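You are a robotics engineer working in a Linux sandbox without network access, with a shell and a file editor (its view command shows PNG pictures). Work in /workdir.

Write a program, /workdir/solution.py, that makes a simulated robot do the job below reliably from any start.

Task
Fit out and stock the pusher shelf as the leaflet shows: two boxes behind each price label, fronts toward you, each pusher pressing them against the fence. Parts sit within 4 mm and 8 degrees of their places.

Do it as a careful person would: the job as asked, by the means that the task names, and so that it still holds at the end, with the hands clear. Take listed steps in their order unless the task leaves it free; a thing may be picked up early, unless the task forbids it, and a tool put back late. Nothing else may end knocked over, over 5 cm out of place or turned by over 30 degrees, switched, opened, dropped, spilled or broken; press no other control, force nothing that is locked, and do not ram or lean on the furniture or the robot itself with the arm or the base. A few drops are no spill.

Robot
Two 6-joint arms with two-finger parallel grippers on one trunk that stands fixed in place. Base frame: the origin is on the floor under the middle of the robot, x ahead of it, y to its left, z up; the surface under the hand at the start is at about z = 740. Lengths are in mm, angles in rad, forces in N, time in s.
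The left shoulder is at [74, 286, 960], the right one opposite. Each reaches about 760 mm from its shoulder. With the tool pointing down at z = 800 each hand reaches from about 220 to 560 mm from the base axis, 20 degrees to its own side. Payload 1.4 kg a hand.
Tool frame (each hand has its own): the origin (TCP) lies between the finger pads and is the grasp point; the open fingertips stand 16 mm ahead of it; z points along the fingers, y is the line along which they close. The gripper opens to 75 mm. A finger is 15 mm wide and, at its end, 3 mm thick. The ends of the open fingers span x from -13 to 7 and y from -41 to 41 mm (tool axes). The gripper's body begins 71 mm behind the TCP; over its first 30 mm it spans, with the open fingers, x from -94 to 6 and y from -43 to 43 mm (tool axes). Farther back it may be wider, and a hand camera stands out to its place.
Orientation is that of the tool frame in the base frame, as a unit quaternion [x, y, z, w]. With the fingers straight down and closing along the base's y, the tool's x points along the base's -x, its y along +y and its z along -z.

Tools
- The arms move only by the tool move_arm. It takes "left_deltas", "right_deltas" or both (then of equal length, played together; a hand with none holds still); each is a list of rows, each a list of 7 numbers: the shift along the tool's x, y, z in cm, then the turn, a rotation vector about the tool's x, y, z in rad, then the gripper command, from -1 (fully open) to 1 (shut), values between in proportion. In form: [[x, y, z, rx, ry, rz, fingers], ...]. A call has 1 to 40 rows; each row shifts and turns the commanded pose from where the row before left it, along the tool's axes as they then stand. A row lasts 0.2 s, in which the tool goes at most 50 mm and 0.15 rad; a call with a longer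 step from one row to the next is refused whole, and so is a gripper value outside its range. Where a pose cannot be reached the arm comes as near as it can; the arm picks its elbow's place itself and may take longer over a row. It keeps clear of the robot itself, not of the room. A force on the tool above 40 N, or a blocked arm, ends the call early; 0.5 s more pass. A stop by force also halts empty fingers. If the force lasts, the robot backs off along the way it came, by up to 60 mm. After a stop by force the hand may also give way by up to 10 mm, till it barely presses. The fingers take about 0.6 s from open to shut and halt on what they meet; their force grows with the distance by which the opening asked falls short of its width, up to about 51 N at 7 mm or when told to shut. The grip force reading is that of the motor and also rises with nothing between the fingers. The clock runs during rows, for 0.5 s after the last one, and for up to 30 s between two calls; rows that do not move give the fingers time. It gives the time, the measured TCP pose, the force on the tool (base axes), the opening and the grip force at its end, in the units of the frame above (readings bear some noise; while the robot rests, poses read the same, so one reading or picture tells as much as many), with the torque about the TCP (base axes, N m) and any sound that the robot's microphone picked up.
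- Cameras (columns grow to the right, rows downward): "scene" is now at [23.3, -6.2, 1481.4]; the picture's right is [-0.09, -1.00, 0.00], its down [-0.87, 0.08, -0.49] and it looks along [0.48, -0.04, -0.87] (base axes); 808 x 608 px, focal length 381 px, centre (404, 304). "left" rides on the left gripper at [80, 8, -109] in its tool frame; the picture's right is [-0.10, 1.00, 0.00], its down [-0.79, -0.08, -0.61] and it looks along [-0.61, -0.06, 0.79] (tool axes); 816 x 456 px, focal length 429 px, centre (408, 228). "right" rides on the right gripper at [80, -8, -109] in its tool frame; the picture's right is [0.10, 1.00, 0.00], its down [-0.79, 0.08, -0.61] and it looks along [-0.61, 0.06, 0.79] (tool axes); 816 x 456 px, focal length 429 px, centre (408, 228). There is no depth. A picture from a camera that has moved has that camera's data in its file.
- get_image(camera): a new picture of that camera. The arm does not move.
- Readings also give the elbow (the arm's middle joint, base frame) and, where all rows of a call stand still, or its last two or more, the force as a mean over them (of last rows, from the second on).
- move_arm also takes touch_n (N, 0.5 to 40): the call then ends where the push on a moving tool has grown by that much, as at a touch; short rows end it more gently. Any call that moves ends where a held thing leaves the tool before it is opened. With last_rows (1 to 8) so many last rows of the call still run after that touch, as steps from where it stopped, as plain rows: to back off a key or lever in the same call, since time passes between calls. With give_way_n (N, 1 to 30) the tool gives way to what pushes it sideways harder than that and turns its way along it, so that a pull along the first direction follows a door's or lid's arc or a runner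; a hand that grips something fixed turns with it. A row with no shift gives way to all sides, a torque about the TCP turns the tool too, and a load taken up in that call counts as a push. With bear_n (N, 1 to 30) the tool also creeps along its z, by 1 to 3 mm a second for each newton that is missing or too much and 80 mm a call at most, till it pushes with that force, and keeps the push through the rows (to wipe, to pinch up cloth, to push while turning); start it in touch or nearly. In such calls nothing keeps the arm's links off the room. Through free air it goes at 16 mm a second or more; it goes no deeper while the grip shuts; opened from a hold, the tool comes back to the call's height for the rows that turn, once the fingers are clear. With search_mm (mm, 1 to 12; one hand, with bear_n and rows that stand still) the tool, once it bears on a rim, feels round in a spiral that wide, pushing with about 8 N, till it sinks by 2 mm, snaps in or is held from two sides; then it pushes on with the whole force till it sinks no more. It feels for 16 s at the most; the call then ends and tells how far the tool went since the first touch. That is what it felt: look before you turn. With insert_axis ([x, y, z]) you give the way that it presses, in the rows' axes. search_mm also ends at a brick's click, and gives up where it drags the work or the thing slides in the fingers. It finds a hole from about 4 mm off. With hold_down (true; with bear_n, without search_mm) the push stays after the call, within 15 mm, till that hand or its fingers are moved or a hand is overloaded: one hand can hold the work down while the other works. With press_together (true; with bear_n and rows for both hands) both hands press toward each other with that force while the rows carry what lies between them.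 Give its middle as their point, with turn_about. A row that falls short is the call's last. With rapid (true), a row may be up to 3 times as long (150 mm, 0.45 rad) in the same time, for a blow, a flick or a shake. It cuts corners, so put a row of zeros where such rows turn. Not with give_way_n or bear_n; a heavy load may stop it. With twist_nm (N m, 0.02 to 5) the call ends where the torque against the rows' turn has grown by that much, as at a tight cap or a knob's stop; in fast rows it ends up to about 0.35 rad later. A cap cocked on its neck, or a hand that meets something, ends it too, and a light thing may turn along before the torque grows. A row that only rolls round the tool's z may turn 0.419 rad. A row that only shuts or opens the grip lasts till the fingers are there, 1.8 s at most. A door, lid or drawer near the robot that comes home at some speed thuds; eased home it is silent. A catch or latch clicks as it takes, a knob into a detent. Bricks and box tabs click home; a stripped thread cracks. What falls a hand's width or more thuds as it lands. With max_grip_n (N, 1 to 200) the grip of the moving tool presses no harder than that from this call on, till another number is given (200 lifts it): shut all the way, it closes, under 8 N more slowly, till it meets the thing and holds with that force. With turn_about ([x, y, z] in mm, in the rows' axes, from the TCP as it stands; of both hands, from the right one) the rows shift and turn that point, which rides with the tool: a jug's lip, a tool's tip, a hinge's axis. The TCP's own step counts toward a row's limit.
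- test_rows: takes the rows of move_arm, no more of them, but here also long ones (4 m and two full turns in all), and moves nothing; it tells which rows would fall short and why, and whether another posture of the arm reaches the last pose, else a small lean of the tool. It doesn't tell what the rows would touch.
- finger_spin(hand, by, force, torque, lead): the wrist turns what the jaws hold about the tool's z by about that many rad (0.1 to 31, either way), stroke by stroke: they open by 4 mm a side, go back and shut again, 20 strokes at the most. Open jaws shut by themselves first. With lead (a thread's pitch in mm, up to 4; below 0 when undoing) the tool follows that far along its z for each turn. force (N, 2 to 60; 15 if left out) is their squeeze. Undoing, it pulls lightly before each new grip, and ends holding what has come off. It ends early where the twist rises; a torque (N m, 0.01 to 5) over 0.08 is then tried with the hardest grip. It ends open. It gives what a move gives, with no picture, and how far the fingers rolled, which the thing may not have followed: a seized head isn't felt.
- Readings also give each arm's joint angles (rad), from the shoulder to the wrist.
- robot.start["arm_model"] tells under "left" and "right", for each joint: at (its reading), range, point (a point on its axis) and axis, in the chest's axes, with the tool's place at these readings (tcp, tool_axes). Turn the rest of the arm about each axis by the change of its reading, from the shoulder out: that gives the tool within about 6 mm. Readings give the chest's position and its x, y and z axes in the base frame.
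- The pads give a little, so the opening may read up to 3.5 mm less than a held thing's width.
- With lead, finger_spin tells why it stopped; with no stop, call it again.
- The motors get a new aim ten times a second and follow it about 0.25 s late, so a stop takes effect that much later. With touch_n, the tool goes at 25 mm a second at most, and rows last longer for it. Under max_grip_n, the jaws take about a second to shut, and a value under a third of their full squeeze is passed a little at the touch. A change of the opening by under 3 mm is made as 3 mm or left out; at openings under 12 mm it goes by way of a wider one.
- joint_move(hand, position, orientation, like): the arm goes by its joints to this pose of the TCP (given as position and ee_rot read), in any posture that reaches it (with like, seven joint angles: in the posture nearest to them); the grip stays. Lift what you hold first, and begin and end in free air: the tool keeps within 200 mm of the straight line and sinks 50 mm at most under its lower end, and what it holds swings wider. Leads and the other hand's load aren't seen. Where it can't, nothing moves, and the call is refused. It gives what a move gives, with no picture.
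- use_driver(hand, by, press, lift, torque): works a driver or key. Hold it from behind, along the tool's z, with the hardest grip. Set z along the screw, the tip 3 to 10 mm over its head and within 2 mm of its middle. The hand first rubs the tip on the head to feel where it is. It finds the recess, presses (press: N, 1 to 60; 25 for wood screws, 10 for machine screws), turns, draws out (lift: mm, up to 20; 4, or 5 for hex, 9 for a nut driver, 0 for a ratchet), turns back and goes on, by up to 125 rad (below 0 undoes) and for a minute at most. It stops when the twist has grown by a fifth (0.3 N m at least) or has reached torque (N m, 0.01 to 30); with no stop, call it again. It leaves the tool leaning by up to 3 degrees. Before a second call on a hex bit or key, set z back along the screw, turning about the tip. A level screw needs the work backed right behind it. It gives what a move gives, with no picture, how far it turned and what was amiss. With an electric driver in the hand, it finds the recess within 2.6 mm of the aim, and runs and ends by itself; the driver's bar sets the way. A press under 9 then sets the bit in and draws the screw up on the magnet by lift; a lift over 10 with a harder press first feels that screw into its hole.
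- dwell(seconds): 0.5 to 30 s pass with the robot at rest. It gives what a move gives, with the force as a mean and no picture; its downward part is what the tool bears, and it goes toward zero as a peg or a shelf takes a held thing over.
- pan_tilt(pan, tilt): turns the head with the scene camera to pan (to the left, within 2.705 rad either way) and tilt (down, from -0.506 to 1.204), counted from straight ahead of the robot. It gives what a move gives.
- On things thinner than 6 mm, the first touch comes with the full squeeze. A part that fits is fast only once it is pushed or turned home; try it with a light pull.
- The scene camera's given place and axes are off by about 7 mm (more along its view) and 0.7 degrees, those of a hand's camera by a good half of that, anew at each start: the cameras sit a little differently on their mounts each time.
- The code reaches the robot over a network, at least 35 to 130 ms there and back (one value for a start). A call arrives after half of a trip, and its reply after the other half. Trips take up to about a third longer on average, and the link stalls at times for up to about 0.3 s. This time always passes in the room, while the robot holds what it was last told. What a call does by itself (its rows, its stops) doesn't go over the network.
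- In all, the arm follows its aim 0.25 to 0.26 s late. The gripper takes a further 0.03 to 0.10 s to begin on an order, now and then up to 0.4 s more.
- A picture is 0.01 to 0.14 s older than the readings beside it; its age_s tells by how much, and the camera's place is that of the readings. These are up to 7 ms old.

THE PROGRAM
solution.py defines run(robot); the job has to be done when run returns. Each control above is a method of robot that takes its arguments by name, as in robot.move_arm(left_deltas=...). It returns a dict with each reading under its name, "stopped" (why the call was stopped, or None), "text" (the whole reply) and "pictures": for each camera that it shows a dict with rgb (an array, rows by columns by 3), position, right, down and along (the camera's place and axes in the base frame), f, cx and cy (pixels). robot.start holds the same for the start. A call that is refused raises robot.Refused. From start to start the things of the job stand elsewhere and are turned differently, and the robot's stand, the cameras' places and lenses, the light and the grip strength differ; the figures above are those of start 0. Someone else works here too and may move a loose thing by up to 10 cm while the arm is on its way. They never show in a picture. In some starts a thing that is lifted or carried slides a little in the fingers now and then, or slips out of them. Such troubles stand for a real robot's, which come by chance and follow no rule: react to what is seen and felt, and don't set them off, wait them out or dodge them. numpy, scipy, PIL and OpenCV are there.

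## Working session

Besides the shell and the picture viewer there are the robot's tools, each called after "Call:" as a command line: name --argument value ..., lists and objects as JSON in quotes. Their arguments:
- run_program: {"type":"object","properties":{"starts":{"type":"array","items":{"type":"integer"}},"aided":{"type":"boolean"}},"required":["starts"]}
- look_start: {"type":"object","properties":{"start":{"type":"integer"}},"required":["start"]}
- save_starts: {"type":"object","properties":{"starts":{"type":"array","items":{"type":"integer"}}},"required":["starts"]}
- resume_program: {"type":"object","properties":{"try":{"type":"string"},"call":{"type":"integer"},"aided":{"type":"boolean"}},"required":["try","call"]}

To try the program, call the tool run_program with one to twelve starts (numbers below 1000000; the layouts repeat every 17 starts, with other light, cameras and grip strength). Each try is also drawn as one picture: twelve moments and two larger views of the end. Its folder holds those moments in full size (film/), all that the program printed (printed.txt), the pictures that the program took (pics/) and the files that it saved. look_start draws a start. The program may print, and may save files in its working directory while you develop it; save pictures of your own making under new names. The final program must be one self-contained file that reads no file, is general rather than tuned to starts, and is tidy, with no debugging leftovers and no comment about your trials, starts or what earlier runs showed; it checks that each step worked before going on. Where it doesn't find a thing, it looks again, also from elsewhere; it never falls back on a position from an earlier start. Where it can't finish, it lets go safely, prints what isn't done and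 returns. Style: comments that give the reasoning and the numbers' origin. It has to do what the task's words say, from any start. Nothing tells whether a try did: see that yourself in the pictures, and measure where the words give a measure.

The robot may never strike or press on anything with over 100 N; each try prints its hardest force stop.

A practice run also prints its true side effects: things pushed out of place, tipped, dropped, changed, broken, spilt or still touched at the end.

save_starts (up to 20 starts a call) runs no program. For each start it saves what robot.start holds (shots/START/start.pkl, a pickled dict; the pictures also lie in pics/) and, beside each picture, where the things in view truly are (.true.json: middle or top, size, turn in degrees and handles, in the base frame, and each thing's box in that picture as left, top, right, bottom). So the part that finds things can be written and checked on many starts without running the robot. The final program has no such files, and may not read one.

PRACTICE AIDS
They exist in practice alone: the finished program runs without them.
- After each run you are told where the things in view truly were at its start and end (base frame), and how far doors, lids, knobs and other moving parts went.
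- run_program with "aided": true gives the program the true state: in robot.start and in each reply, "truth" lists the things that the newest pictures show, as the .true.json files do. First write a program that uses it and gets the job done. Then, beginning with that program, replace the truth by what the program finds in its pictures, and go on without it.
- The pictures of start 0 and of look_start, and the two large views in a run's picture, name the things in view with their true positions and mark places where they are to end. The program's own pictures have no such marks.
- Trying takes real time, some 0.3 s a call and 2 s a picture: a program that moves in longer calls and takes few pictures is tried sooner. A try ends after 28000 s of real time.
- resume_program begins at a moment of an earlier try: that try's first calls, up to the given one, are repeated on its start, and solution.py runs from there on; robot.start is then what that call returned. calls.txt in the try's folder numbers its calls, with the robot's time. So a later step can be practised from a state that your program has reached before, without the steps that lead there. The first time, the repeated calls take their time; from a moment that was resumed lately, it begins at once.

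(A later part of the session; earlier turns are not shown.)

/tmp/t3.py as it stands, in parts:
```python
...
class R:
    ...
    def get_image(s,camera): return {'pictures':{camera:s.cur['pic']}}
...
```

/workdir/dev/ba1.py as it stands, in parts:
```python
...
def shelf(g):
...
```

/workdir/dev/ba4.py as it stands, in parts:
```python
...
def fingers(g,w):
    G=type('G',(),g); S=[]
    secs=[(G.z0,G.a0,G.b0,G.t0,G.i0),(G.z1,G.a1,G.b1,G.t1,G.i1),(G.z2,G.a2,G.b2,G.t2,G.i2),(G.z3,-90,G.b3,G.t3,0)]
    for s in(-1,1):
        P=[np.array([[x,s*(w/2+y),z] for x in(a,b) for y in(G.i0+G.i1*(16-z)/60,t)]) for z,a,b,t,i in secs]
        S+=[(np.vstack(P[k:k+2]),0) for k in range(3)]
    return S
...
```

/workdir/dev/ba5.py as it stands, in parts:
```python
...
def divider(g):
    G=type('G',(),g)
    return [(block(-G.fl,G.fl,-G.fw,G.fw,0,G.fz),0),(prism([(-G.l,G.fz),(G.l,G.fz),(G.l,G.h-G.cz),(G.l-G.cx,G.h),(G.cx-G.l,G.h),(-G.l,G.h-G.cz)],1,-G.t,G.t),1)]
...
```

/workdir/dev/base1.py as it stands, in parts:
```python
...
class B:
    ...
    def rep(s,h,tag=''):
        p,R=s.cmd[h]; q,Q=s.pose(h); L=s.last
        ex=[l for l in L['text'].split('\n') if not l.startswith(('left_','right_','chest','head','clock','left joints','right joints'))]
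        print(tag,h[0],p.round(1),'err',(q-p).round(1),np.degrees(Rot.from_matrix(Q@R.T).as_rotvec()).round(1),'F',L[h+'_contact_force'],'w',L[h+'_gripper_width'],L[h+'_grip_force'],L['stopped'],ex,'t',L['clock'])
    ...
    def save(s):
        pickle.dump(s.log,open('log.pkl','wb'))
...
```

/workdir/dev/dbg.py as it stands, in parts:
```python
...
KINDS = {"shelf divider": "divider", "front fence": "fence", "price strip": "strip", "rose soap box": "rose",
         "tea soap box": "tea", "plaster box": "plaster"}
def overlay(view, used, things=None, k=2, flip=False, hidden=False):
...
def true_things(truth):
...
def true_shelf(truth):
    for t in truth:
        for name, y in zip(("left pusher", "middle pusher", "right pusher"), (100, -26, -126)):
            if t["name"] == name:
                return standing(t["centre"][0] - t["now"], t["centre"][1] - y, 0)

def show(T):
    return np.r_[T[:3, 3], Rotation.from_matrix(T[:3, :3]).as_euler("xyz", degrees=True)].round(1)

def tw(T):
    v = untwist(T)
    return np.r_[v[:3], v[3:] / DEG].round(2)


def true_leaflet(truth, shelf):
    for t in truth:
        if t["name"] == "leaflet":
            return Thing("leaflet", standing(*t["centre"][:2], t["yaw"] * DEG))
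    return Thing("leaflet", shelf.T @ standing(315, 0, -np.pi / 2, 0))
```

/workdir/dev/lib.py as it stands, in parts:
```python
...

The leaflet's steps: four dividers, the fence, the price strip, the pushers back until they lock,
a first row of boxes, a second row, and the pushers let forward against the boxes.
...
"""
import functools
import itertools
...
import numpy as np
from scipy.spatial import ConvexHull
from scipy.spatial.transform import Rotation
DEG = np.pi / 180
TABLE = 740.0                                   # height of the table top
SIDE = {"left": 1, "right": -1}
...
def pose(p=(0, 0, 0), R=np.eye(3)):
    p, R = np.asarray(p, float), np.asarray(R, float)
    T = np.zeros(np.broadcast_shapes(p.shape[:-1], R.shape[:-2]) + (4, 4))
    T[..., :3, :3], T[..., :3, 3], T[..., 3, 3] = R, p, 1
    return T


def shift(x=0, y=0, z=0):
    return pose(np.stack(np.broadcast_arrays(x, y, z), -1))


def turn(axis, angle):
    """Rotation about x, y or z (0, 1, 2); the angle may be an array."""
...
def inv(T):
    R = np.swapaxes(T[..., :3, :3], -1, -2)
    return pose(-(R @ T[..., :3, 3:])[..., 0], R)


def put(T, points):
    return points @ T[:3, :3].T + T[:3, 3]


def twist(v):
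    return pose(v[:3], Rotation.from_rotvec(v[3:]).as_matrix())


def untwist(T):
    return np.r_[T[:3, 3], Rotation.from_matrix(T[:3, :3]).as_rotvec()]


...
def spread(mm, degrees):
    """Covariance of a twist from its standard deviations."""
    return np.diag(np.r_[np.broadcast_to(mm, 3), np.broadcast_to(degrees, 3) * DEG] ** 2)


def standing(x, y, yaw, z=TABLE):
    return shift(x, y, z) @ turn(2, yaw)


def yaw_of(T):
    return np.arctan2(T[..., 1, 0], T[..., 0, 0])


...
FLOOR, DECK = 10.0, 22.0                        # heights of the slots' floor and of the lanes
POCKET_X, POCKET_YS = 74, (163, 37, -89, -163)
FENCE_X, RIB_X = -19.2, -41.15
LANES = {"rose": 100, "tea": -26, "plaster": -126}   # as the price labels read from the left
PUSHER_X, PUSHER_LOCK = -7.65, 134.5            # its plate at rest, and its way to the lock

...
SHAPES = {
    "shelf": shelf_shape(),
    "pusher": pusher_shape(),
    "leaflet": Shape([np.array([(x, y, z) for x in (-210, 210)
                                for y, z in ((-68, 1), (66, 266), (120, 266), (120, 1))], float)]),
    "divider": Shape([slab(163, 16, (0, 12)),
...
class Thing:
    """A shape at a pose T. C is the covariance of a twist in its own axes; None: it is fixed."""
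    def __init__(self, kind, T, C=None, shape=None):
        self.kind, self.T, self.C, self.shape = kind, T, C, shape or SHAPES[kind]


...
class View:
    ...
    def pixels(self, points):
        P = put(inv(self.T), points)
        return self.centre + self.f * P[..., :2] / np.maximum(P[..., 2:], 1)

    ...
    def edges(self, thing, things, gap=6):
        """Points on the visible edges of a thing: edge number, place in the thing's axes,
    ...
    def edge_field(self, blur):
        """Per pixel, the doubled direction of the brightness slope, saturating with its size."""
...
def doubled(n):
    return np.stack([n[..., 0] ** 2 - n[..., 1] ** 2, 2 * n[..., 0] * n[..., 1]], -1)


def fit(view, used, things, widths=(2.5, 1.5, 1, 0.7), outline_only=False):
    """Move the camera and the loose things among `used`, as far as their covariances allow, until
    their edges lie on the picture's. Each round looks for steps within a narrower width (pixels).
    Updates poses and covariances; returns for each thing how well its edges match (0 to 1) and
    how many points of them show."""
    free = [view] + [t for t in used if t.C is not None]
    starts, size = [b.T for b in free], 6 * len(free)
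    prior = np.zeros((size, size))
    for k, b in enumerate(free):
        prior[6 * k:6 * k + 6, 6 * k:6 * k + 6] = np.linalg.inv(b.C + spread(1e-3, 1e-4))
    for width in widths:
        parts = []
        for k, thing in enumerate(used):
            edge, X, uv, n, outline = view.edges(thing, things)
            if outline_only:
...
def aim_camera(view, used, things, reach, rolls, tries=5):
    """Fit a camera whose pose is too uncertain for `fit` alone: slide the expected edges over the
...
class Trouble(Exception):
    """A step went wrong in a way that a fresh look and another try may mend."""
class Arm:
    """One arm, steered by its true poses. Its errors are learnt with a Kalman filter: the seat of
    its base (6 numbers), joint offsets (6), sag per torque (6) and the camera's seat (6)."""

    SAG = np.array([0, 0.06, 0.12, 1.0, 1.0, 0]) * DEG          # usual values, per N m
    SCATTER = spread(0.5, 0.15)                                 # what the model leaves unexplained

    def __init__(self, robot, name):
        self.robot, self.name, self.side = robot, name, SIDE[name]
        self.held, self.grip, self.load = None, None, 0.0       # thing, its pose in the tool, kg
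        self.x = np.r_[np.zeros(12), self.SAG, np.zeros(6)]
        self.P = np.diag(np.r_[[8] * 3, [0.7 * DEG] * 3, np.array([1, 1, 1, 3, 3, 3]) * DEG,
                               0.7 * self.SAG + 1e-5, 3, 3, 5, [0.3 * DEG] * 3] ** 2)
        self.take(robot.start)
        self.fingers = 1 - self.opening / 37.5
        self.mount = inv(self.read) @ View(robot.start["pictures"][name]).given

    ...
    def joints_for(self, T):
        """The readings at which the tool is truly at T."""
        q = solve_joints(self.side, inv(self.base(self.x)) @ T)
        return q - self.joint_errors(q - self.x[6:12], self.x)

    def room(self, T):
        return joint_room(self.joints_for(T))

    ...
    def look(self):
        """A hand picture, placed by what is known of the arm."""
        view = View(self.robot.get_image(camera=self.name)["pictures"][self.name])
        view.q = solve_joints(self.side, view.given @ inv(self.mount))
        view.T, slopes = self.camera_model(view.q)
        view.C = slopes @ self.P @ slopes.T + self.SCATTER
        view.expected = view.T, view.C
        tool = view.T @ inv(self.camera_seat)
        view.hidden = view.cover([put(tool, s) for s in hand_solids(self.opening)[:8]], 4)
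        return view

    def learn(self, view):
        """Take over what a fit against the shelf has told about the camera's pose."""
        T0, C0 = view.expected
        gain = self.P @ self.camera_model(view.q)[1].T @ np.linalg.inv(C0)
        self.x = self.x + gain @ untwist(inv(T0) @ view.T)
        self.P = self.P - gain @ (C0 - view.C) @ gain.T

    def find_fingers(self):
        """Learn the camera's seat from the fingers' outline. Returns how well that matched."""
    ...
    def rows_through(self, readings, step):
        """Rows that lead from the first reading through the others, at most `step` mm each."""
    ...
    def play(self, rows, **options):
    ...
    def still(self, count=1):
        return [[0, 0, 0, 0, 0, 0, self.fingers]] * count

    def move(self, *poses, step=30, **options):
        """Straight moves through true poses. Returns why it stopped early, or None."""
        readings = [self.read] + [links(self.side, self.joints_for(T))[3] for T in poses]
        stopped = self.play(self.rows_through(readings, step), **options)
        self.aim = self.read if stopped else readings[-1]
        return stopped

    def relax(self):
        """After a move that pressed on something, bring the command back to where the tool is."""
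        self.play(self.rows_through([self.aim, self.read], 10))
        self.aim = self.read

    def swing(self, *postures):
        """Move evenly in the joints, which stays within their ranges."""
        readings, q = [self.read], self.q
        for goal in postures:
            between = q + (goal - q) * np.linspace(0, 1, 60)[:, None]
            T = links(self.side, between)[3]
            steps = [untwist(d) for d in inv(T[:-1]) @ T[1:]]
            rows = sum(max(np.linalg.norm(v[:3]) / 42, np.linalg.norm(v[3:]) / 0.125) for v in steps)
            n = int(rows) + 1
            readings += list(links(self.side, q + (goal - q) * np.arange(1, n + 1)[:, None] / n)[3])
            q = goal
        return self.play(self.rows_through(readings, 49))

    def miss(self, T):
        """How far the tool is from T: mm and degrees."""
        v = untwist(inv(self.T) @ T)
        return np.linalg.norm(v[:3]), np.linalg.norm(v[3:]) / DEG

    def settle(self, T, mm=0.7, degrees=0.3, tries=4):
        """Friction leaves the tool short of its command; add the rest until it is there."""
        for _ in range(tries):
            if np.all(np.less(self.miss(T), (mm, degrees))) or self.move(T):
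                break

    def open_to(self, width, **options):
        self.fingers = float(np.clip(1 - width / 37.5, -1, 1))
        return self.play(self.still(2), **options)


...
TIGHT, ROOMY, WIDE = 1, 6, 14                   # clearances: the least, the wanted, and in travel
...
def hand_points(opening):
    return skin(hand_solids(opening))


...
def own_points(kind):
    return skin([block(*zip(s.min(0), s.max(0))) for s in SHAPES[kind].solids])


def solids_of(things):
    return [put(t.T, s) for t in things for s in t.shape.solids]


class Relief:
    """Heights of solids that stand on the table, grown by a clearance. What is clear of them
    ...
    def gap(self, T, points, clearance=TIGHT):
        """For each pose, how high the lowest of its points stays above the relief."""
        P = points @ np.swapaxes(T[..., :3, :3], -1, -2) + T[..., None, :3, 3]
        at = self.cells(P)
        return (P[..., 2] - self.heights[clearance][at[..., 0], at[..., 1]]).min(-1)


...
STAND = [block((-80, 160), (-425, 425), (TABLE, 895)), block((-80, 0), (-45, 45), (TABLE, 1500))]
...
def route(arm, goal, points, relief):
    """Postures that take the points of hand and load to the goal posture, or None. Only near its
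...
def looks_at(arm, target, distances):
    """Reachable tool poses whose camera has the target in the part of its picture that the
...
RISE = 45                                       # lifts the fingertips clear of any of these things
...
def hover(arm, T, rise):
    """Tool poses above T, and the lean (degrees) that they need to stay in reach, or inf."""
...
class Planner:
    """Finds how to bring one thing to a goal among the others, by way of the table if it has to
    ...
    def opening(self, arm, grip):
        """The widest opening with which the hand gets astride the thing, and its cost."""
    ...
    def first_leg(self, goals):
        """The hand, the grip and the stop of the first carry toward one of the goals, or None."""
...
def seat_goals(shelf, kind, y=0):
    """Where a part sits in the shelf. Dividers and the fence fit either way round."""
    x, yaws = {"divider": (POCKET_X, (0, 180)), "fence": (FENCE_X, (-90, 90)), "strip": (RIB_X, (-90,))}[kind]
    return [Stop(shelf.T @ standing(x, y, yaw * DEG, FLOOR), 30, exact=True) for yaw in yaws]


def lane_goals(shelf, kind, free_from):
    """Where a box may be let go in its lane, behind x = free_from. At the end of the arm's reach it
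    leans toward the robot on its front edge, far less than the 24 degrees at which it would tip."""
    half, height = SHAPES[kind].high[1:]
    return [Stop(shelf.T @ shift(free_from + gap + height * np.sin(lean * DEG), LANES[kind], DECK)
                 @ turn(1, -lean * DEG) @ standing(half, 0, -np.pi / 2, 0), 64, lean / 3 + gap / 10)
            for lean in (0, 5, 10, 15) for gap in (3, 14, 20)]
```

```bash
cd /workdir; mkdir -p bak; cat > dev/bak.sh <<'E'
#!/bin/bash
n=$(ls /workdir/bak | wc -l); cp -r /workdir/src /workdir/bak/$(printf %03d $n)_$1
E
chmod +x dev/bak.sh; dev/bak.sh lib
python3 - <<'E'
p='/workdir/src/d_arm.py'
s=open(p).read()
s=s.replace('''        self.x = np.r_[np.zeros(12), self.SAG, np.zeros(6)]
        self.P = np.diag(np.r_[[8] * 3,''','''        self.strain = np.zeros(6)                               # by how much moves have fallen short
        self.x = np.r_[np.zeros(12), self.SAG, np.zeros(6)]
        self.P = np.diag(np.r_[[12] * 3,''')
s=s.replace('''        self.aim = self.read if stopped else readings[-1]
        return stopped

    def relax(self):
        """After a move that pressed on something, bring the command back to where the tool is."""
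        self.play(self.rows_through([self.aim, self.read], 10))
        self.aim = self.read
''','''        self.strain = np.zeros(6) if stopped else self.strain + untwist(inv(self.read) @ readings[-1])
        return stopped

    def relax(self):
        """Take back what the moves since the last `settle` have fallen short by, so that the tool
        no longer presses on what stopped it."""
        self.play(self.rows_through([self.read, self.read @ twist(-self.strain)], 10))
        self.strain = np.zeros(6)
''')
s=s.replace('''            if np.all(np.less(self.miss(T), (mm, degrees))) or self.move(T):
                break
''','''            if np.all(np.less(self.miss(T), (mm, degrees))) or self.move(T):
                break
        self.strain = np.zeros(6)
''')
s=s.replace('''        readings, q = [self.read], self.q
''','''        readings, q = [self.read], self.q
        self.P = self.P + self.DRIFT
''')
s=s.replace('''    SCATTER = spread(0.5, 0.15)                                 # what the model leaves unexplained
''','''    SCATTER = spread(0.5, 0.15)                                 # what the model leaves unexplained
    DRIFT = np.diag(np.r_[[0.4] * 3, np.zeros(6), [0.1 * DEG] * 3, np.zeros(12)] ** 2)   # with each swing
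''')
open(p,'w').write(s)

p='/workdir/src/b_shapes.py'
s=open(p).read()
s=s.replace('''        self.kind, self.T, self.C, self.shape = kind, T, C, shape or SHAPES[kind]''','''        self.kind, self.T, self.C, self.shape = kind, T, C, shape or SHAPES[kind]
        self.home = None                        # the step that has put it in its place''')
open(p,'w').write(s)

p='/workdir/src/c_vision.py'
s=open(p).read()
s=s.replace("def fit(view, used, things, widths=(2.5, 1.5, 1, 0.7), outline_only=False):","def fit(view, used, things, widths=(4, 2.5, 1.5, 1, 0.7), outline_only=False, expected={}):")
s=s.replace('''    how many points of them show."""''','''    how many points of them show. `expected` holds poses to stay near, if not those to start from."""''')
s=s.replace("starts, size = [b.T for b in free], 6 * len(free)","starts, size = [expected.get(b, b.T) for b in free], 6 * len(free)")
s+='''

def locate(view, thing, things, mm, degrees, tries=3):
    """Find a thing near its pose, within so many mm and degrees on the level: score a grid of
    poses, and fit the best few. The camera stays. Returns the match and the number of points."""
    T0, camera = thing.T, (view.T, view.C)
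    _, X, _, n, _ = view.edges(thing, things, 8)
    if len(X) < 8:
        return 0.0, 0
    pixel = np.median(put(inv(view.T) @ T0, X)[:, 2]) / view.f
    step = max(2 * pixel, mm / 9)
    shifts = np.arange(-mm, mm + 0.1, step)
    angles = np.linspace(-degrees, degrees, 2 * int(degrees * DEG * thing.shape.high[0] / step) + 3) * DEG
    grid = np.meshgrid(shifts, shifts, angles, indexing="ij")
    poses = pose(T0[:3, 3]) @ standing(*grid, 0) @ pose(R=T0[:3, :3])
    uv = view.pixels(X @ np.swapaxes(poses[..., :3, :3], -1, -2) + poses[..., None, :3, 3])
    u, v = np.moveaxis(uv.round().astype(int).clip(0, view.size - 1), -1, 0)
    score = (view.edge_field(0.6 * step / pixel)[v, u] * doubled(n)).sum(-1).mean(-1)
    score -= 0.02 * (grid[0] ** 2 + grid[1] ** 2) / mm ** 2
    peaks = np.flatnonzero(score == maximum_filter(score, 3))
    results = []
    for k in peaks[np.argsort(-score.flat[peaks])[:tries]]:
        thing.T, thing.C = poses.reshape(-1, 4, 4)[k], spread((mm / 2, mm / 2, 0), (0, 0, degrees / 2))
        view.T, view.C = camera
        match, counts = fit(view, [thing], things, (2.5, 1.5, 1, 0.7), expected={thing: T0})
        results.append((match[0] * min(1, counts[0] * 6 / (len(X) * 8)), counts[0], thing.T))
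    view.T, view.C = camera
    match, count, thing.T = max(results, key=lambda r: r[0])
    return match, count
'''
open(p,'w').write(s)
p='/workdir/src/a_geometry.py'
s=open(p).read()
s=s.replace("from scipy.spatial import ConvexHull","from scipy.ndimage import maximum_filter\nfrom scipy.spatial import ConvexHull")
open(p,'w').write(s)
E
cat > src/f_finding.py <<'E'


# ------------------------------------------------------------------ what stands where

class World:
    """What is known of the things on the table."""

    def __init__(self):
        self.shelf, self.leaflet, self.pushers, self.parts = None, None, {}, []
        self.ground = None                      # points that are known to lie on the table

    @property
    def things(self):
        return [self.shelf, self.leaflet, *self.pushers.values(), *self.parts]

    def solids(self, without=None):
        return STAND + solids_of(t for t in self.things if t is not without)

    def travel(self, lane):
        """How far a lane's pusher stands back from its rest."""
        return (inv(self.shelf.T) @ self.pushers[lane].T)[0, 3] - PUSHER_X

    def pusher_at(self, lane, travel):
        return self.shelf.T @ shift(PUSHER_X + travel, LANES[lane])
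E
cat > src/g_job.py <<'E'


# ------------------------------------------------------------------ handling

PARK = np.array([-0.85, -0.2, 1.8, 1.2, np.pi / 2, 0])      # out of the head camera's view of the table

# How things go in: the height of the rim above their seat, 1 if their ends go inside the rim and
# -1 if over it, and the pitch (degrees) that keeps one end above the rim while the other enters.
SEATS = {"divider": (12, 1, 5.5), "fence": (12, 1, 2.8), "strip": (17, -1, 2.8),
         "rose": (54, 1, 7), "tea": (54, 1, 7), "plaster": (54, 1, 10)}
MASS = {"divider": 0.06, "fence": 0.1, "strip": 0.06, "rose": 0.1, "tea": 0.1, "plaster": 0.05}


def check(condition, trouble):
    if not condition:
        raise Trouble(trouble)


class Worker:
    """The two arms at work in the world. One moves at a time; the other is parked."""

    def __init__(self, robot):
        self.robot, self.world = robot, World()
        self.arms = [Arm(robot, name) for name in SIDE]

    # ---- getting about

    def travel(self, arm, q):
        points = hand_points(round(arm.opening))
        if arm.held:
            points = np.vstack([points, put(arm.grip, own_points(arm.held.kind))])
        way = route(arm, q, points, Relief(self.world.solids(without=arm.held)))
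        check(way, "no clear way for the hand")
        stopped = arm.swing(*way)
        check(not stopped, stopped)

    def park(self, arms):
        for arm in arms:
            if np.abs(arm.q - PARK).max() > 0.15:
                self.travel(arm, PARK)

    def go(self, arm, T):
        self.park(other for other in self.arms if other is not arm)
        self.travel(arm, arm.joints_for(T))

    def glide(self, arm, *poses, step=15):
        stopped = arm.move(*poses, step=step)
        check(not stopped, stopped)

    # ---- looking with the hand

    def sight(self, arm, wanted=None):
        """Take a hand picture and learn from it. Returns each thing's match and number of points."""
        world, view = self.world, arm.look()
        used = [t for t in world.things if t is not arm.held and t is not world.leaflet]
        if np.sqrt(np.diag(view.C))[3:].max() > DEG:
            aim_camera(view, [world.shelf, *world.pushers.values()], world.things, 75, np.arange(-9, 10, 3))
        before = {t: t.T for t in used}
        if wanted:
            locate(view, wanted, world.things, 9, 4)
        for t in used[1:]:
            t.C = (spread((1, 0.3, 0), 0) if t.kind == "pusher" else
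                   spread(1, (1.5, 0.3, 0.5)) if t.home else spread((4, 4, 0), (0, 0, 2)))
        match, counts = fit(view, used, world.things, expected=before)
        if counts.sum() > 80 and match @ counts / counts.sum() > 0.33:
            arm.learn(view)
        for t, m, count in zip(used, match, counts):
            if t.kind == "pusher" or m < 0.4 or count < 30:
                t.T = before[t]
        if arm.held:
            arm.held.T = arm.T @ arm.grip
        self.view = view
        return dict(zip(used, zip(match, counts)))

    def calibrate(self, arm):
        """Look at the shelf from five postures, each as unlike the earlier ones as can be."""
        T = looks_at(arm, put(self.world.shelf.T, np.array([40, 60 * arm.side, 20])), (280, 340))
        T = T[Relief(self.world.solids()).gap(T, hand_points(75)[::3], WIDE) > 60]
        q = arm.joints_for(T)
        novelty, seen = -np.linalg.norm(q - np.median(q, 0), axis=1), []
        for k in range(5):
            seen.append(novelty.argmax())
            novelty = np.linalg.norm(q[:, None] - q[seen], axis=2).min(1)
            self.go(arm, T[seen[-1]])
            if k == 0:
                arm.find_fingers()
            self.sight(arm)

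    # ---- taking and leaving

    def take(self, arm, thing, grip, opening):
        arm.open_to(opening)
        for k, rise in enumerate((2 * RISE, RISE)):
            above, lean = hover(arm, thing.T @ grip.take, rise)
            if np.isfinite(lean):
                self.go(arm, above)
                match, count = self.sight(arm, thing)[thing]
                check(match > 0.3, f"the {thing.kind} is not where it was")
        T = thing.T @ grip.take
        arm.settle(hover(arm, T, RISE)[0], 2, 1, 2)
        self.glide(arm, T)
        arm.settle(T)
        check(arm.miss(T)[0] < 5, "the fingers met something")
        arm.open_to(0)
        arm.play(arm.still(2))
        check(-3.5 < arm.opening - grip.width < 2.5 + grip.span - grip.width, "the fingers missed")
        # The pads centre the thing and turn it flat; in their own plane it stays where it was.
        slip = untwist(inv(T) @ arm.T) * [1, 0, 1, 0, 1, 0]
        arm.held, arm.grip, arm.load = thing, inv(grip.T @ twist(slip)), MASS[thing.kind]
        self.glide(arm, hover(arm, arm.T, RISE)[0])

    def let_go(self, arm, grip, rise):
        arm.relax()
        arm.held, arm.load = None, 0.0
        arm.open_to(grip.release)
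        self.glide(arm, hover(arm, arm.T, rise)[0], step=10)

    def set_down(self, arm, grip, stop):
        thing = arm.held
        T = stop.T @ inv(arm.grip)
        self.go(arm, hover(arm, T, RISE)[0])
        self.sight(arm)
        self.glide(arm, shift(z=6) @ T)
        arm.settle(shift(z=6) @ T, 1.5, 0.5, 2)
        self.glide(arm, shift(z=-6) @ T, step=4)
        thing.T = standing(*thing.T[:2, 3], yaw_of(thing.T))
        self.let_go(arm, grip, RISE)

    def insert(self, arm, stop):
        """Put the held thing in as a person would: one end first, pecking about until it drops
        below the rim; then along to the seat's end, which lines up the other end; then level."""
        thing, hand, goal = arm.held, inv(arm.grip), stop.T
        rim, inward, pitch = SEATS[thing.kind]
        boxed = thing.kind in LANES

        def at(end, along, aside, up, pitch=pitch):
            tip = end * thing.shape.high[0]
            return (shift(z=up) @ goal @ shift(tip + along * end * inward, aside)
                    @ turn(1, end * pitch * DEG) @ shift(-tip) @ hand)

        def ends():
            """Where the leading and the trailing end are: along, aside and up from their seats."""
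            tips = np.outer([end, -end], [thing.shape.high[0], 0, 0])
            off = put(thing.T, tips) - put(goal, tips)
            return np.c_[(off @ goal[:3, :2]) * [end * inward, 1], off[:, 2]]

        # The end on the camera's side is nearest to the wrist's axes and wanders least.
        end = max((-1, 1), key=lambda e: min(arm.room(at(e, -5, 0, rim + 4)), 0.12) + 0.01 * e * hand[0, 0])
        self.go(arm, hover(arm, goal @ hand, stop.rise)[0])
        self.sight(arm)
        pecks = [(-5, 0), (-9, 0)] if boxed else [(-5, a) for a in (0, 1.3, -1.3, 2.6, -2.6, 3.9, -3.9)]
        for along, aside in pecks:
            self.glide(arm, at(end, along, aside, rim + 4), step=12)
            arm.settle(at(end, along, aside, rim + 4), 0.6, 0.2, 2)
            self.glide(arm, at(end, along, aside, rim - 11), step=5)
            note("peck", along, aside, ends().ravel())
            if ends()[0, 2] < rim - 6.5:
                break
            arm.relax()
        else:
            raise Trouble(f"the {thing.kind} did not find its way in")
        aside = ends()[0, 1]
        self.glide(arm, at(end, 6, aside, rim - 11), step=4)
        note("slid", ends().ravel())
        along = ends()[0, 0]
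        if boxed:
            # A lane is 5 mm wider than its box, so the box need not rub on the divider.
            arm.relax()
            along, aside = along - 2, 0
            self.glide(arm, at(end, along, aside, rim - 16, 0), step=3)
            note("levelled", ends().ravel())
        self.glide(arm, at(end, along, aside, -2, 0), step=8 if boxed else 2)
        note("down", ends().ravel())
        if ends()[:, 2].max() > 3:
            self.glide(arm, shift(z=-8) @ arm.T, step=3)
            note("pushed", ends().ravel())
        check(ends()[:, 2].max() < 5, f"the {thing.kind} did not go all the way down")

    def carry(self, kind, goals, home):
        """Bring a loose thing of this kind to one of the goals, or at least a stage nearer."""
        world = self.world
        middle = world.shelf.T[:3, 3] * [0.4, 1, 1]
        for thing in sorted((t for t in world.parts if t.kind == kind and not t.home),
                            key=lambda t: np.linalg.norm(t.T[:3, 3] - middle)):
            planner = Planner(self.arms, thing, world.solids(without=thing), world.ground)
            if leg := planner.first_leg(goals):
                break
        else:
            raise Trouble(f"no {kind} within reach")
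        arm, grip, stop = leg
        note("leg", arm.name, kind, show(thing.T), show(grip.T), grip.slant, "goal" if stop in goals else "relay", show(stop.T))
        self.take(arm, thing, grip, planner.opening(arm, grip)[0])
        if stop not in goals:
            return self.set_down(arm, grip, stop)
        self.insert(arm, stop)
        self.let_go(arm, grip, RISE)
        thing.T = standing(*thing.T[:2, 3], yaw_of(stop.T), TABLE + DECK) if kind in LANES else stop.T
        thing.home = home
        note("placed", self.sight(arm, thing)[thing], tw(inv(stop.T) @ thing.T))

    def shove(self, lane, distance, overrun):
        """Move a pusher by this distance with shut fingers. The soft arm has to be sent beyond the
        mark to get there, and springs on by up to `overrun` when the pusher gives."""
        world, pusher = self.world, self.world.pushers[lane]
        plan = Planner(self.arms, pusher, world.solids(without=pusher), world.ground).shove(distance + overrun)
        check(plan, "the pusher is out of reach")
        arm, start, end = plan
        along = world.shelf.T[:3, 0] * np.sign(distance)
        mark = pose(-along * abs(overrun)) @ end
        arm.open_to(0)
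        self.go(arm, hover(arm, start, 35)[0])
        self.sight(arm)
        self.glide(arm, start)
        arm.settle(start, 1.5, 1, 2)
        for _ in range(4):
            self.glide(arm, mark, step=12)
            note("shove", arm.name, tw(inv(pose(mark[:3, 3])) @ pose(arm.T[:3, 3]))[:3], arm.force)
            if (mark - arm.T)[:3, 3] @ along < 2:
                break
        if distance > 0:
            arm.relax()
        pusher.T = world.pusher_at(lane, PUSHER_LOCK if distance > 0 else stocked_travel(lane))
        self.glide(arm, pose(-12 * along) @ arm.T, hover(arm, pose(-12 * along) @ arm.T, 35)[0])


def stocked_travel(lane):
    """How far back two boxes that stand against the fence hold their pusher."""
    return FENCE_FACE + 4 * SHAPES[lane].high[1] - SHAPES["pusher"].low[0] - PUSHER_X


# ------------------------------------------------------------------ the job

class Job(Worker):

    def filled(self, home):
        return any(t.home == home for t in self.world.parts)

    def stock(self, lane, home):
        world = self.world
        backs = [put(inv(world.shelf.T) @ t.T, t.shape.corners)[:, 0].max()
                 for t in world.parts if t.home and t.kind == lane]
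        self.carry(lane, lane_goals(world.shelf, lane, max(backs, default=FENCE_FACE)), home)

    def steps_left(self):
        """The leaflet's steps that are not done yet, in order: their names, and what does them."""
        world, steps = self.world, {}
        seats = [(f"divider {k + 1}", "divider", y) for k, y in enumerate(POCKET_YS)]
        for name, kind, y in seats + [("fence", "fence", 0), ("price strip", "strip", 0)]:
            if not self.filled(name):
                steps[name] = functools.partial(self.carry, kind, seat_goals(world.shelf, kind, y), name)
        rows = [(f"{row} {lane} box", lane) for row in ("front", "back") for lane in ("plaster", "rose", "tea")]
        rows = [(name, lane) for name, lane in rows if not self.filled(name)]
        for lane in LANES:
            rest = PUSHER_LOCK - world.travel(lane)
            if rest > 6 and any(lane == row[1] for row in rows):
                steps[f"lock the {lane} pusher"] = functools.partial(self.shove, lane, rest + 2, 4)
        for name, lane in rows:
            steps[name] = functools.partial(self.stock, lane, name)
        for lane in LANES:
            if world.travel(lane) > stocked_travel(lane) + 4 or any(lane == row[1] for row in rows):
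                steps[f"release the {lane} pusher"] = functools.partial(self.shove, lane, -10, -25)
        return steps

    def survey(self):
        self.park(self.arms)
        self.world.survey(self.robot, self.arms)

    def work(self):
        for arm in self.arms:
            arm.swing(PARK)
        self.robot.pan_tilt(pan=0, tilt=1.0)
        self.survey()
        for arm in self.arms:
            self.calibrate(arm)
        tries = collections.Counter()
        while True:
            self.survey()
            steps = self.steps_left()
            if not steps:
                return
            name = next(iter(steps))
            tries[name] += 1
            check(tries[name] <= 6, f"too many tries at: {name}")
            note("STEP", name)
            try:
                steps[name]()
            except Trouble as trouble:
                print(f"{name}: {trouble}")
                self.recover()

    def recover(self):
        for arm in self.arms:
            if arm.held:
                raise Trouble("holding")
            if np.abs(arm.q - PARK).max() > 0.15:
                arm.open_to(max(arm.opening + 10, 20))
                arm.move(hover(arm, arm.T, RISE)[0])


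def run(robot):
    job = Job(robot)
    try:
        job.work()
    except Trouble as trouble:
        print(f"Stopped ({trouble}). Not done: {', '.join(job.steps_left())}.")
E
python3 - <<'E'
p='/workdir/src/b_shapes.py'
s=open(p).read()
s=s.replace("FENCE_X, RIB_X = -19.2, -41.15\n","FENCE_X, RIB_X = -19.2, -41.15\nFENCE_FACE = FENCE_X + 1.8                      # where the boxes' fronts end up\n")
open(p,'w').write(s)
p='/workdir/src/a_geometry.py'
s=open(p).read()
s=s.replace("import functools","import collections\nimport functools")
open(p,'w').write(s)
E
cat > dev/log.py <<'E'

# ---- logging for practice runs
LOG = open("log.txt", "w", buffering=1)
def note(*a):
    print(f"[{SPY.calls} {SPY.clock:.0f}]", *[np.round(x, 2) if isinstance(x, (float, np.ndarray)) else x for x in a], file=LOG)

class Spy:
    """Counts calls and keeps the last truth."""
    def __init__(s, robot):
        s.robot, s.start, s.Refused = robot, robot.start, robot.Refused
        s.calls, s.clock, s.truth, s.n = 0, 0, robot.start.get("truth"), 0
    def __getattr__(s, name):
        def call(**k):
            r = getattr(s.robot, name)(**k)
            s.calls += 1; s.clock = r.get("clock", s.clock)
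            if name == "get_image": s.truth = r.get("truth")
            said = [l for l in r["text"].split("\n") if l and not l.startswith(("left_", "right_", "chest", "head", "clock", "left joints", "right joints"))]
            if name != "get_image" and (said or r["stopped"]): note("   SAID", r["stopped"], said)
            return r
        return call

def true_of(thing):
    c = [t for t in SPY.truth or [] if KINDS.get(t["name"]) == thing.kind]
    if not c: return None
    mid = put(thing.T, (thing.shape.low + thing.shape.high) / 2)
    t = min(c, key=lambda t: np.linalg.norm(np.array(t["centre"]) - mid))
    yaw = t["yaw"] + (90 if thing.kind == "divider" else 0) - yaw_of(thing.T) / DEG
    tilt = np.degrees(np.arccos(min(1, thing.T[2, 2])))
    return f"true-est {((np.array(t['centre']) - mid) @ thing.T[:3, :3]).round(1)} dyaw {(yaw + 90) % 180 - 90:.1f} tilt {t['tilt']} (est {tilt:.0f})"

_sight = Worker.sight
def sight(self, arm, wanted=None):
    x0 = arm.T
    r = _sight(self, arm, wanted)
    t = wanted or arm.held
    note("  look", arm.name[0], " ".join(f"{k.kind[:2]}{m:.2f}/{c}" for k, (m, c) in r.items() if c > 15), "corr", tw(inv(x0) @ arm.T), true_of(t) if t else "", f"w={arm.opening}")
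    SPY.n += 1
    Image.fromarray(overlay(self.view, [k for k in self.world.things if k is not self.world.leaflet], self.world.things, k=1, flip=True)).save(f"o{SPY.calls:04d}.jpg", quality=88)
    return r
Worker.sight = sight

_run = run
def run(robot):
    global SPY
    SPY = Spy(robot); t0 = time.time()
    try:
        _run(SPY)
    finally:
        print("real", round(time.time() - t0), "cpu", round(time.process_time()), "calls", SPY.calls)
E
cat > dev/aided.py <<'E'

def survey(self, robot, arms):
    rng = np.random.default_rng(SPY.calls)
    truth = robot.get_image(camera="scene")["truth"]
    if self.shelf is None:
        self.shelf = Thing("shelf", true_shelf(truth)); self.leaflet = true_leaflet(truth, self.shelf)
        self.pushers = {k: Thing("pusher", self.pusher_at(k, 0)) for k in LANES}
        self.parts = true_things(truth)
        self.ground = np.vstack([put(t.T, t.shape.corners)[:, :2] for t in self.parts + [self.shelf]])
    for t in truth:
        for name, lane in zip(("left pusher", "middle pusher", "right pusher"), LANES):
            if t["name"] == name: self.pushers[lane].T = self.pusher_at(lane, t["now"])
    fresh = true_things(truth)
    for t in sorted(self.parts, key=lambda t: not t.home):
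        c = [u for u in fresh if u.kind == t.kind]
        if not c: note("unseen", t.kind); continue
        u = min(c, key=lambda u: np.linalg.norm(u.T[:3, 3] - t.T[:3, 3])); fresh.remove(u)
        d = np.linalg.norm(u.T[:3, 3] - t.T[:3, 3])
        if d > 8: note("MOVED", t.kind, t.home, show(t.T), show(u.T))
        if t.home and t.kind in LANES: t.T = u.T
        if not t.home: t.T = u.T @ standing(*rng.normal(0, (2, 2, 0.8 * DEG)), 0)
    for t in truth:
        if t.get("tilt", 0) > 3 and t["name"] != "leaflet": note("TILTED", t)
    note("pushers", [round(self.travel(k), 1) for k in LANES])
World.survey = survey
E
cat > dev/build.sh <<'E'
#!/bin/bash
# usage: build.sh [extra files]  -> solution.py ; always refreshes dev/lib.py
cd /workdir
cat src/[a-z]_*.py > dev/lib.py
if [ -n "$1" ]; then cat dev/lib.py dev/dbg.py "$@" > solution.py; else cp dev/lib.py solution.py; fi
python3 -m py_compile solution.py && rm -rf __pycache__
E
dev/build.sh dev/log.py dev/aided.py; python3 -m pyflakes solution.py 2>&1 | head
```

```text
python3.13: No module named pyflakes
```

Call:
run_program --starts '[17]' --aided true

```text
start 17: the program crashed; ended at 7 s after 4 calls; force stops 0; side effects: none; picture: runs/013_start17/film.png
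truly, at the start (base frame, mm): shelf divider middle [461.0, -290.0, 773.0], turned -95.0 degrees; shelf divider middle [360.0, -353.0, 773.0], turned -80.0 degrees; shelf divider middle [430.0, -412.0, 773.0], turned -87.0 degrees; shelf divider middle [427.0, -508.0, 773.0], turned -80.0 degrees; front fence middle [381.0, -72.0, 763.0], turned -89.0 degrees; rose soap box middle [302.0, 168.0, 781.0], turned -88.0 degrees; rose soap box middle [491.0, 240.0, 781.0], turned -101.0 degrees; tea soap box middle [377.0, 250.0, 781.0], turned -82.0 degrees; tea soap box middle [641.0, 254.0, 781.0], turned 92.0 degrees; plaster box middle [431.0, 363.0, 785.0], turned -84.0 degrees; plaster box middle [555.0, 397.0, 785.0], turned -116.0 degrees; price strip middle [314.0, -143.0, 755.0], turned -95.0 degrees; left pusher middle [456.0, 50.0, 788.0], slid to -0.0 (shut 0.0, open 135.0); right pusher middle [456.0, -176.0, 788.0], slid to -0.0 (shut 0.0, open 135.0); middle pusher middle [456.0, -76.0, 788.0], slid to -0.0 (shut 0.0, open 135.0)
truly, at the end (base frame, mm): shelf divider middle [461.0, -290.0, 773.0], turned -95.0 degrees; shelf divider middle [360.0, -353.0, 773.0], turned -80.0 degrees; shelf divider middle [430.0, -412.0, 773.0], turned -87.0 degrees; shelf divider middle [427.0, -508.0, 773.0], turned -80.0 degrees; front fence middle [381.0, -72.0, 763.0], turned -89.0 degrees; rose soap box middle [302.0, 168.0, 781.0], turned -88.0 degrees; rose soap box middle [491.0, 240.0, 781.0], turned -101.0 degrees; tea soap box middle [377.0, 250.0, 781.0], turned -82.0 degrees; tea soap box middle [641.0, 254.0, 781.0], turned 92.0 degrees; plaster box middle [431.0, 363.0, 785.0], turned -84.0 degrees; plaster box middle [555.0, 397.0, 785.0],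 turned -116.0 degrees; price strip middle [314.0, -143.0, 755.0], turned -95.0 degrees
truly, parts that move: left pusher slides from 0 (shut) to 135 (open) mm: -0 at the start, -0 to -0 on the way, -0 at the end; right pusher slides from 0 (shut) to 135 (open) mm: -0 at the start, -0 to -0 on the way, -0 at the end; middle pusher slides from 0 (shut) to 135 (open) mm: -0 at the start, -0 to -0 on the way, -0 at the end
real 2 cpu 0 calls 4
Traceback (most recent call last):
  File "solution.py", line 1430, in run
    _run(SPY)
    ~~~~^^^^^
  File "solution.py", line 1333, in run
    job.work()
    ~~~~~~~~^^
  File "solution.py", line 1302, in work
    self.survey()
    ~~~~~~~~~~~^^
  File "solution.py", line 1296, in survey
    self.world.survey(self.robot, self.arms)
    ~~~~~~~~~~~~~~~~~^^^^^^^^^^^^^^^^^^^^^^^
  File "solution.py", line 1438, in survey
    self.shelf = Thing("shelf", true_shelf(truth)); self.leaflet = true_leaflet(truth, self.shelf)
                                                                   ~~~~~~~~~~~~^^^^^^^^^^^^^^^^^^^
  File "solution.py", line 1383, in true_leaflet
    return Thing("leaflet", shelf.T @ standing(315, 0, -np.pi / 2, 0))
                            ~~~~~~~~^~~~~~~~~~~~~~~~~~~~~~~~~~~~~~~~~
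ValueError: matmul: Input operand 0 does not have enough dimensions (has 0, gufunc core with signature (n?,k),(k,m?)->(n?,m?) requires 1)
```

```bash
cd /workdir; cat > dev/collect.py <<'E'
def run(robot):
    arms = [Arm(robot, n) for n in SIDE]
    for a in arms:
        a.swing(PARK)
    log = []
    for pan, tilt in ((0, 1.0), (0.35, 0.95), (-0.35, 0.95)):
        robot.pan_tilt(pan=pan, tilt=tilt)
        r = robot.get_image(camera="scene")
        log.append(dict(pic=r["pictures"]["scene"], truth=r["truth"], q=[a.q for a in arms]))
    pickle.dump(log, open("log.pkl", "wb"))
E
dev/build.sh dev/collect.py
```

```text
(no output)
```

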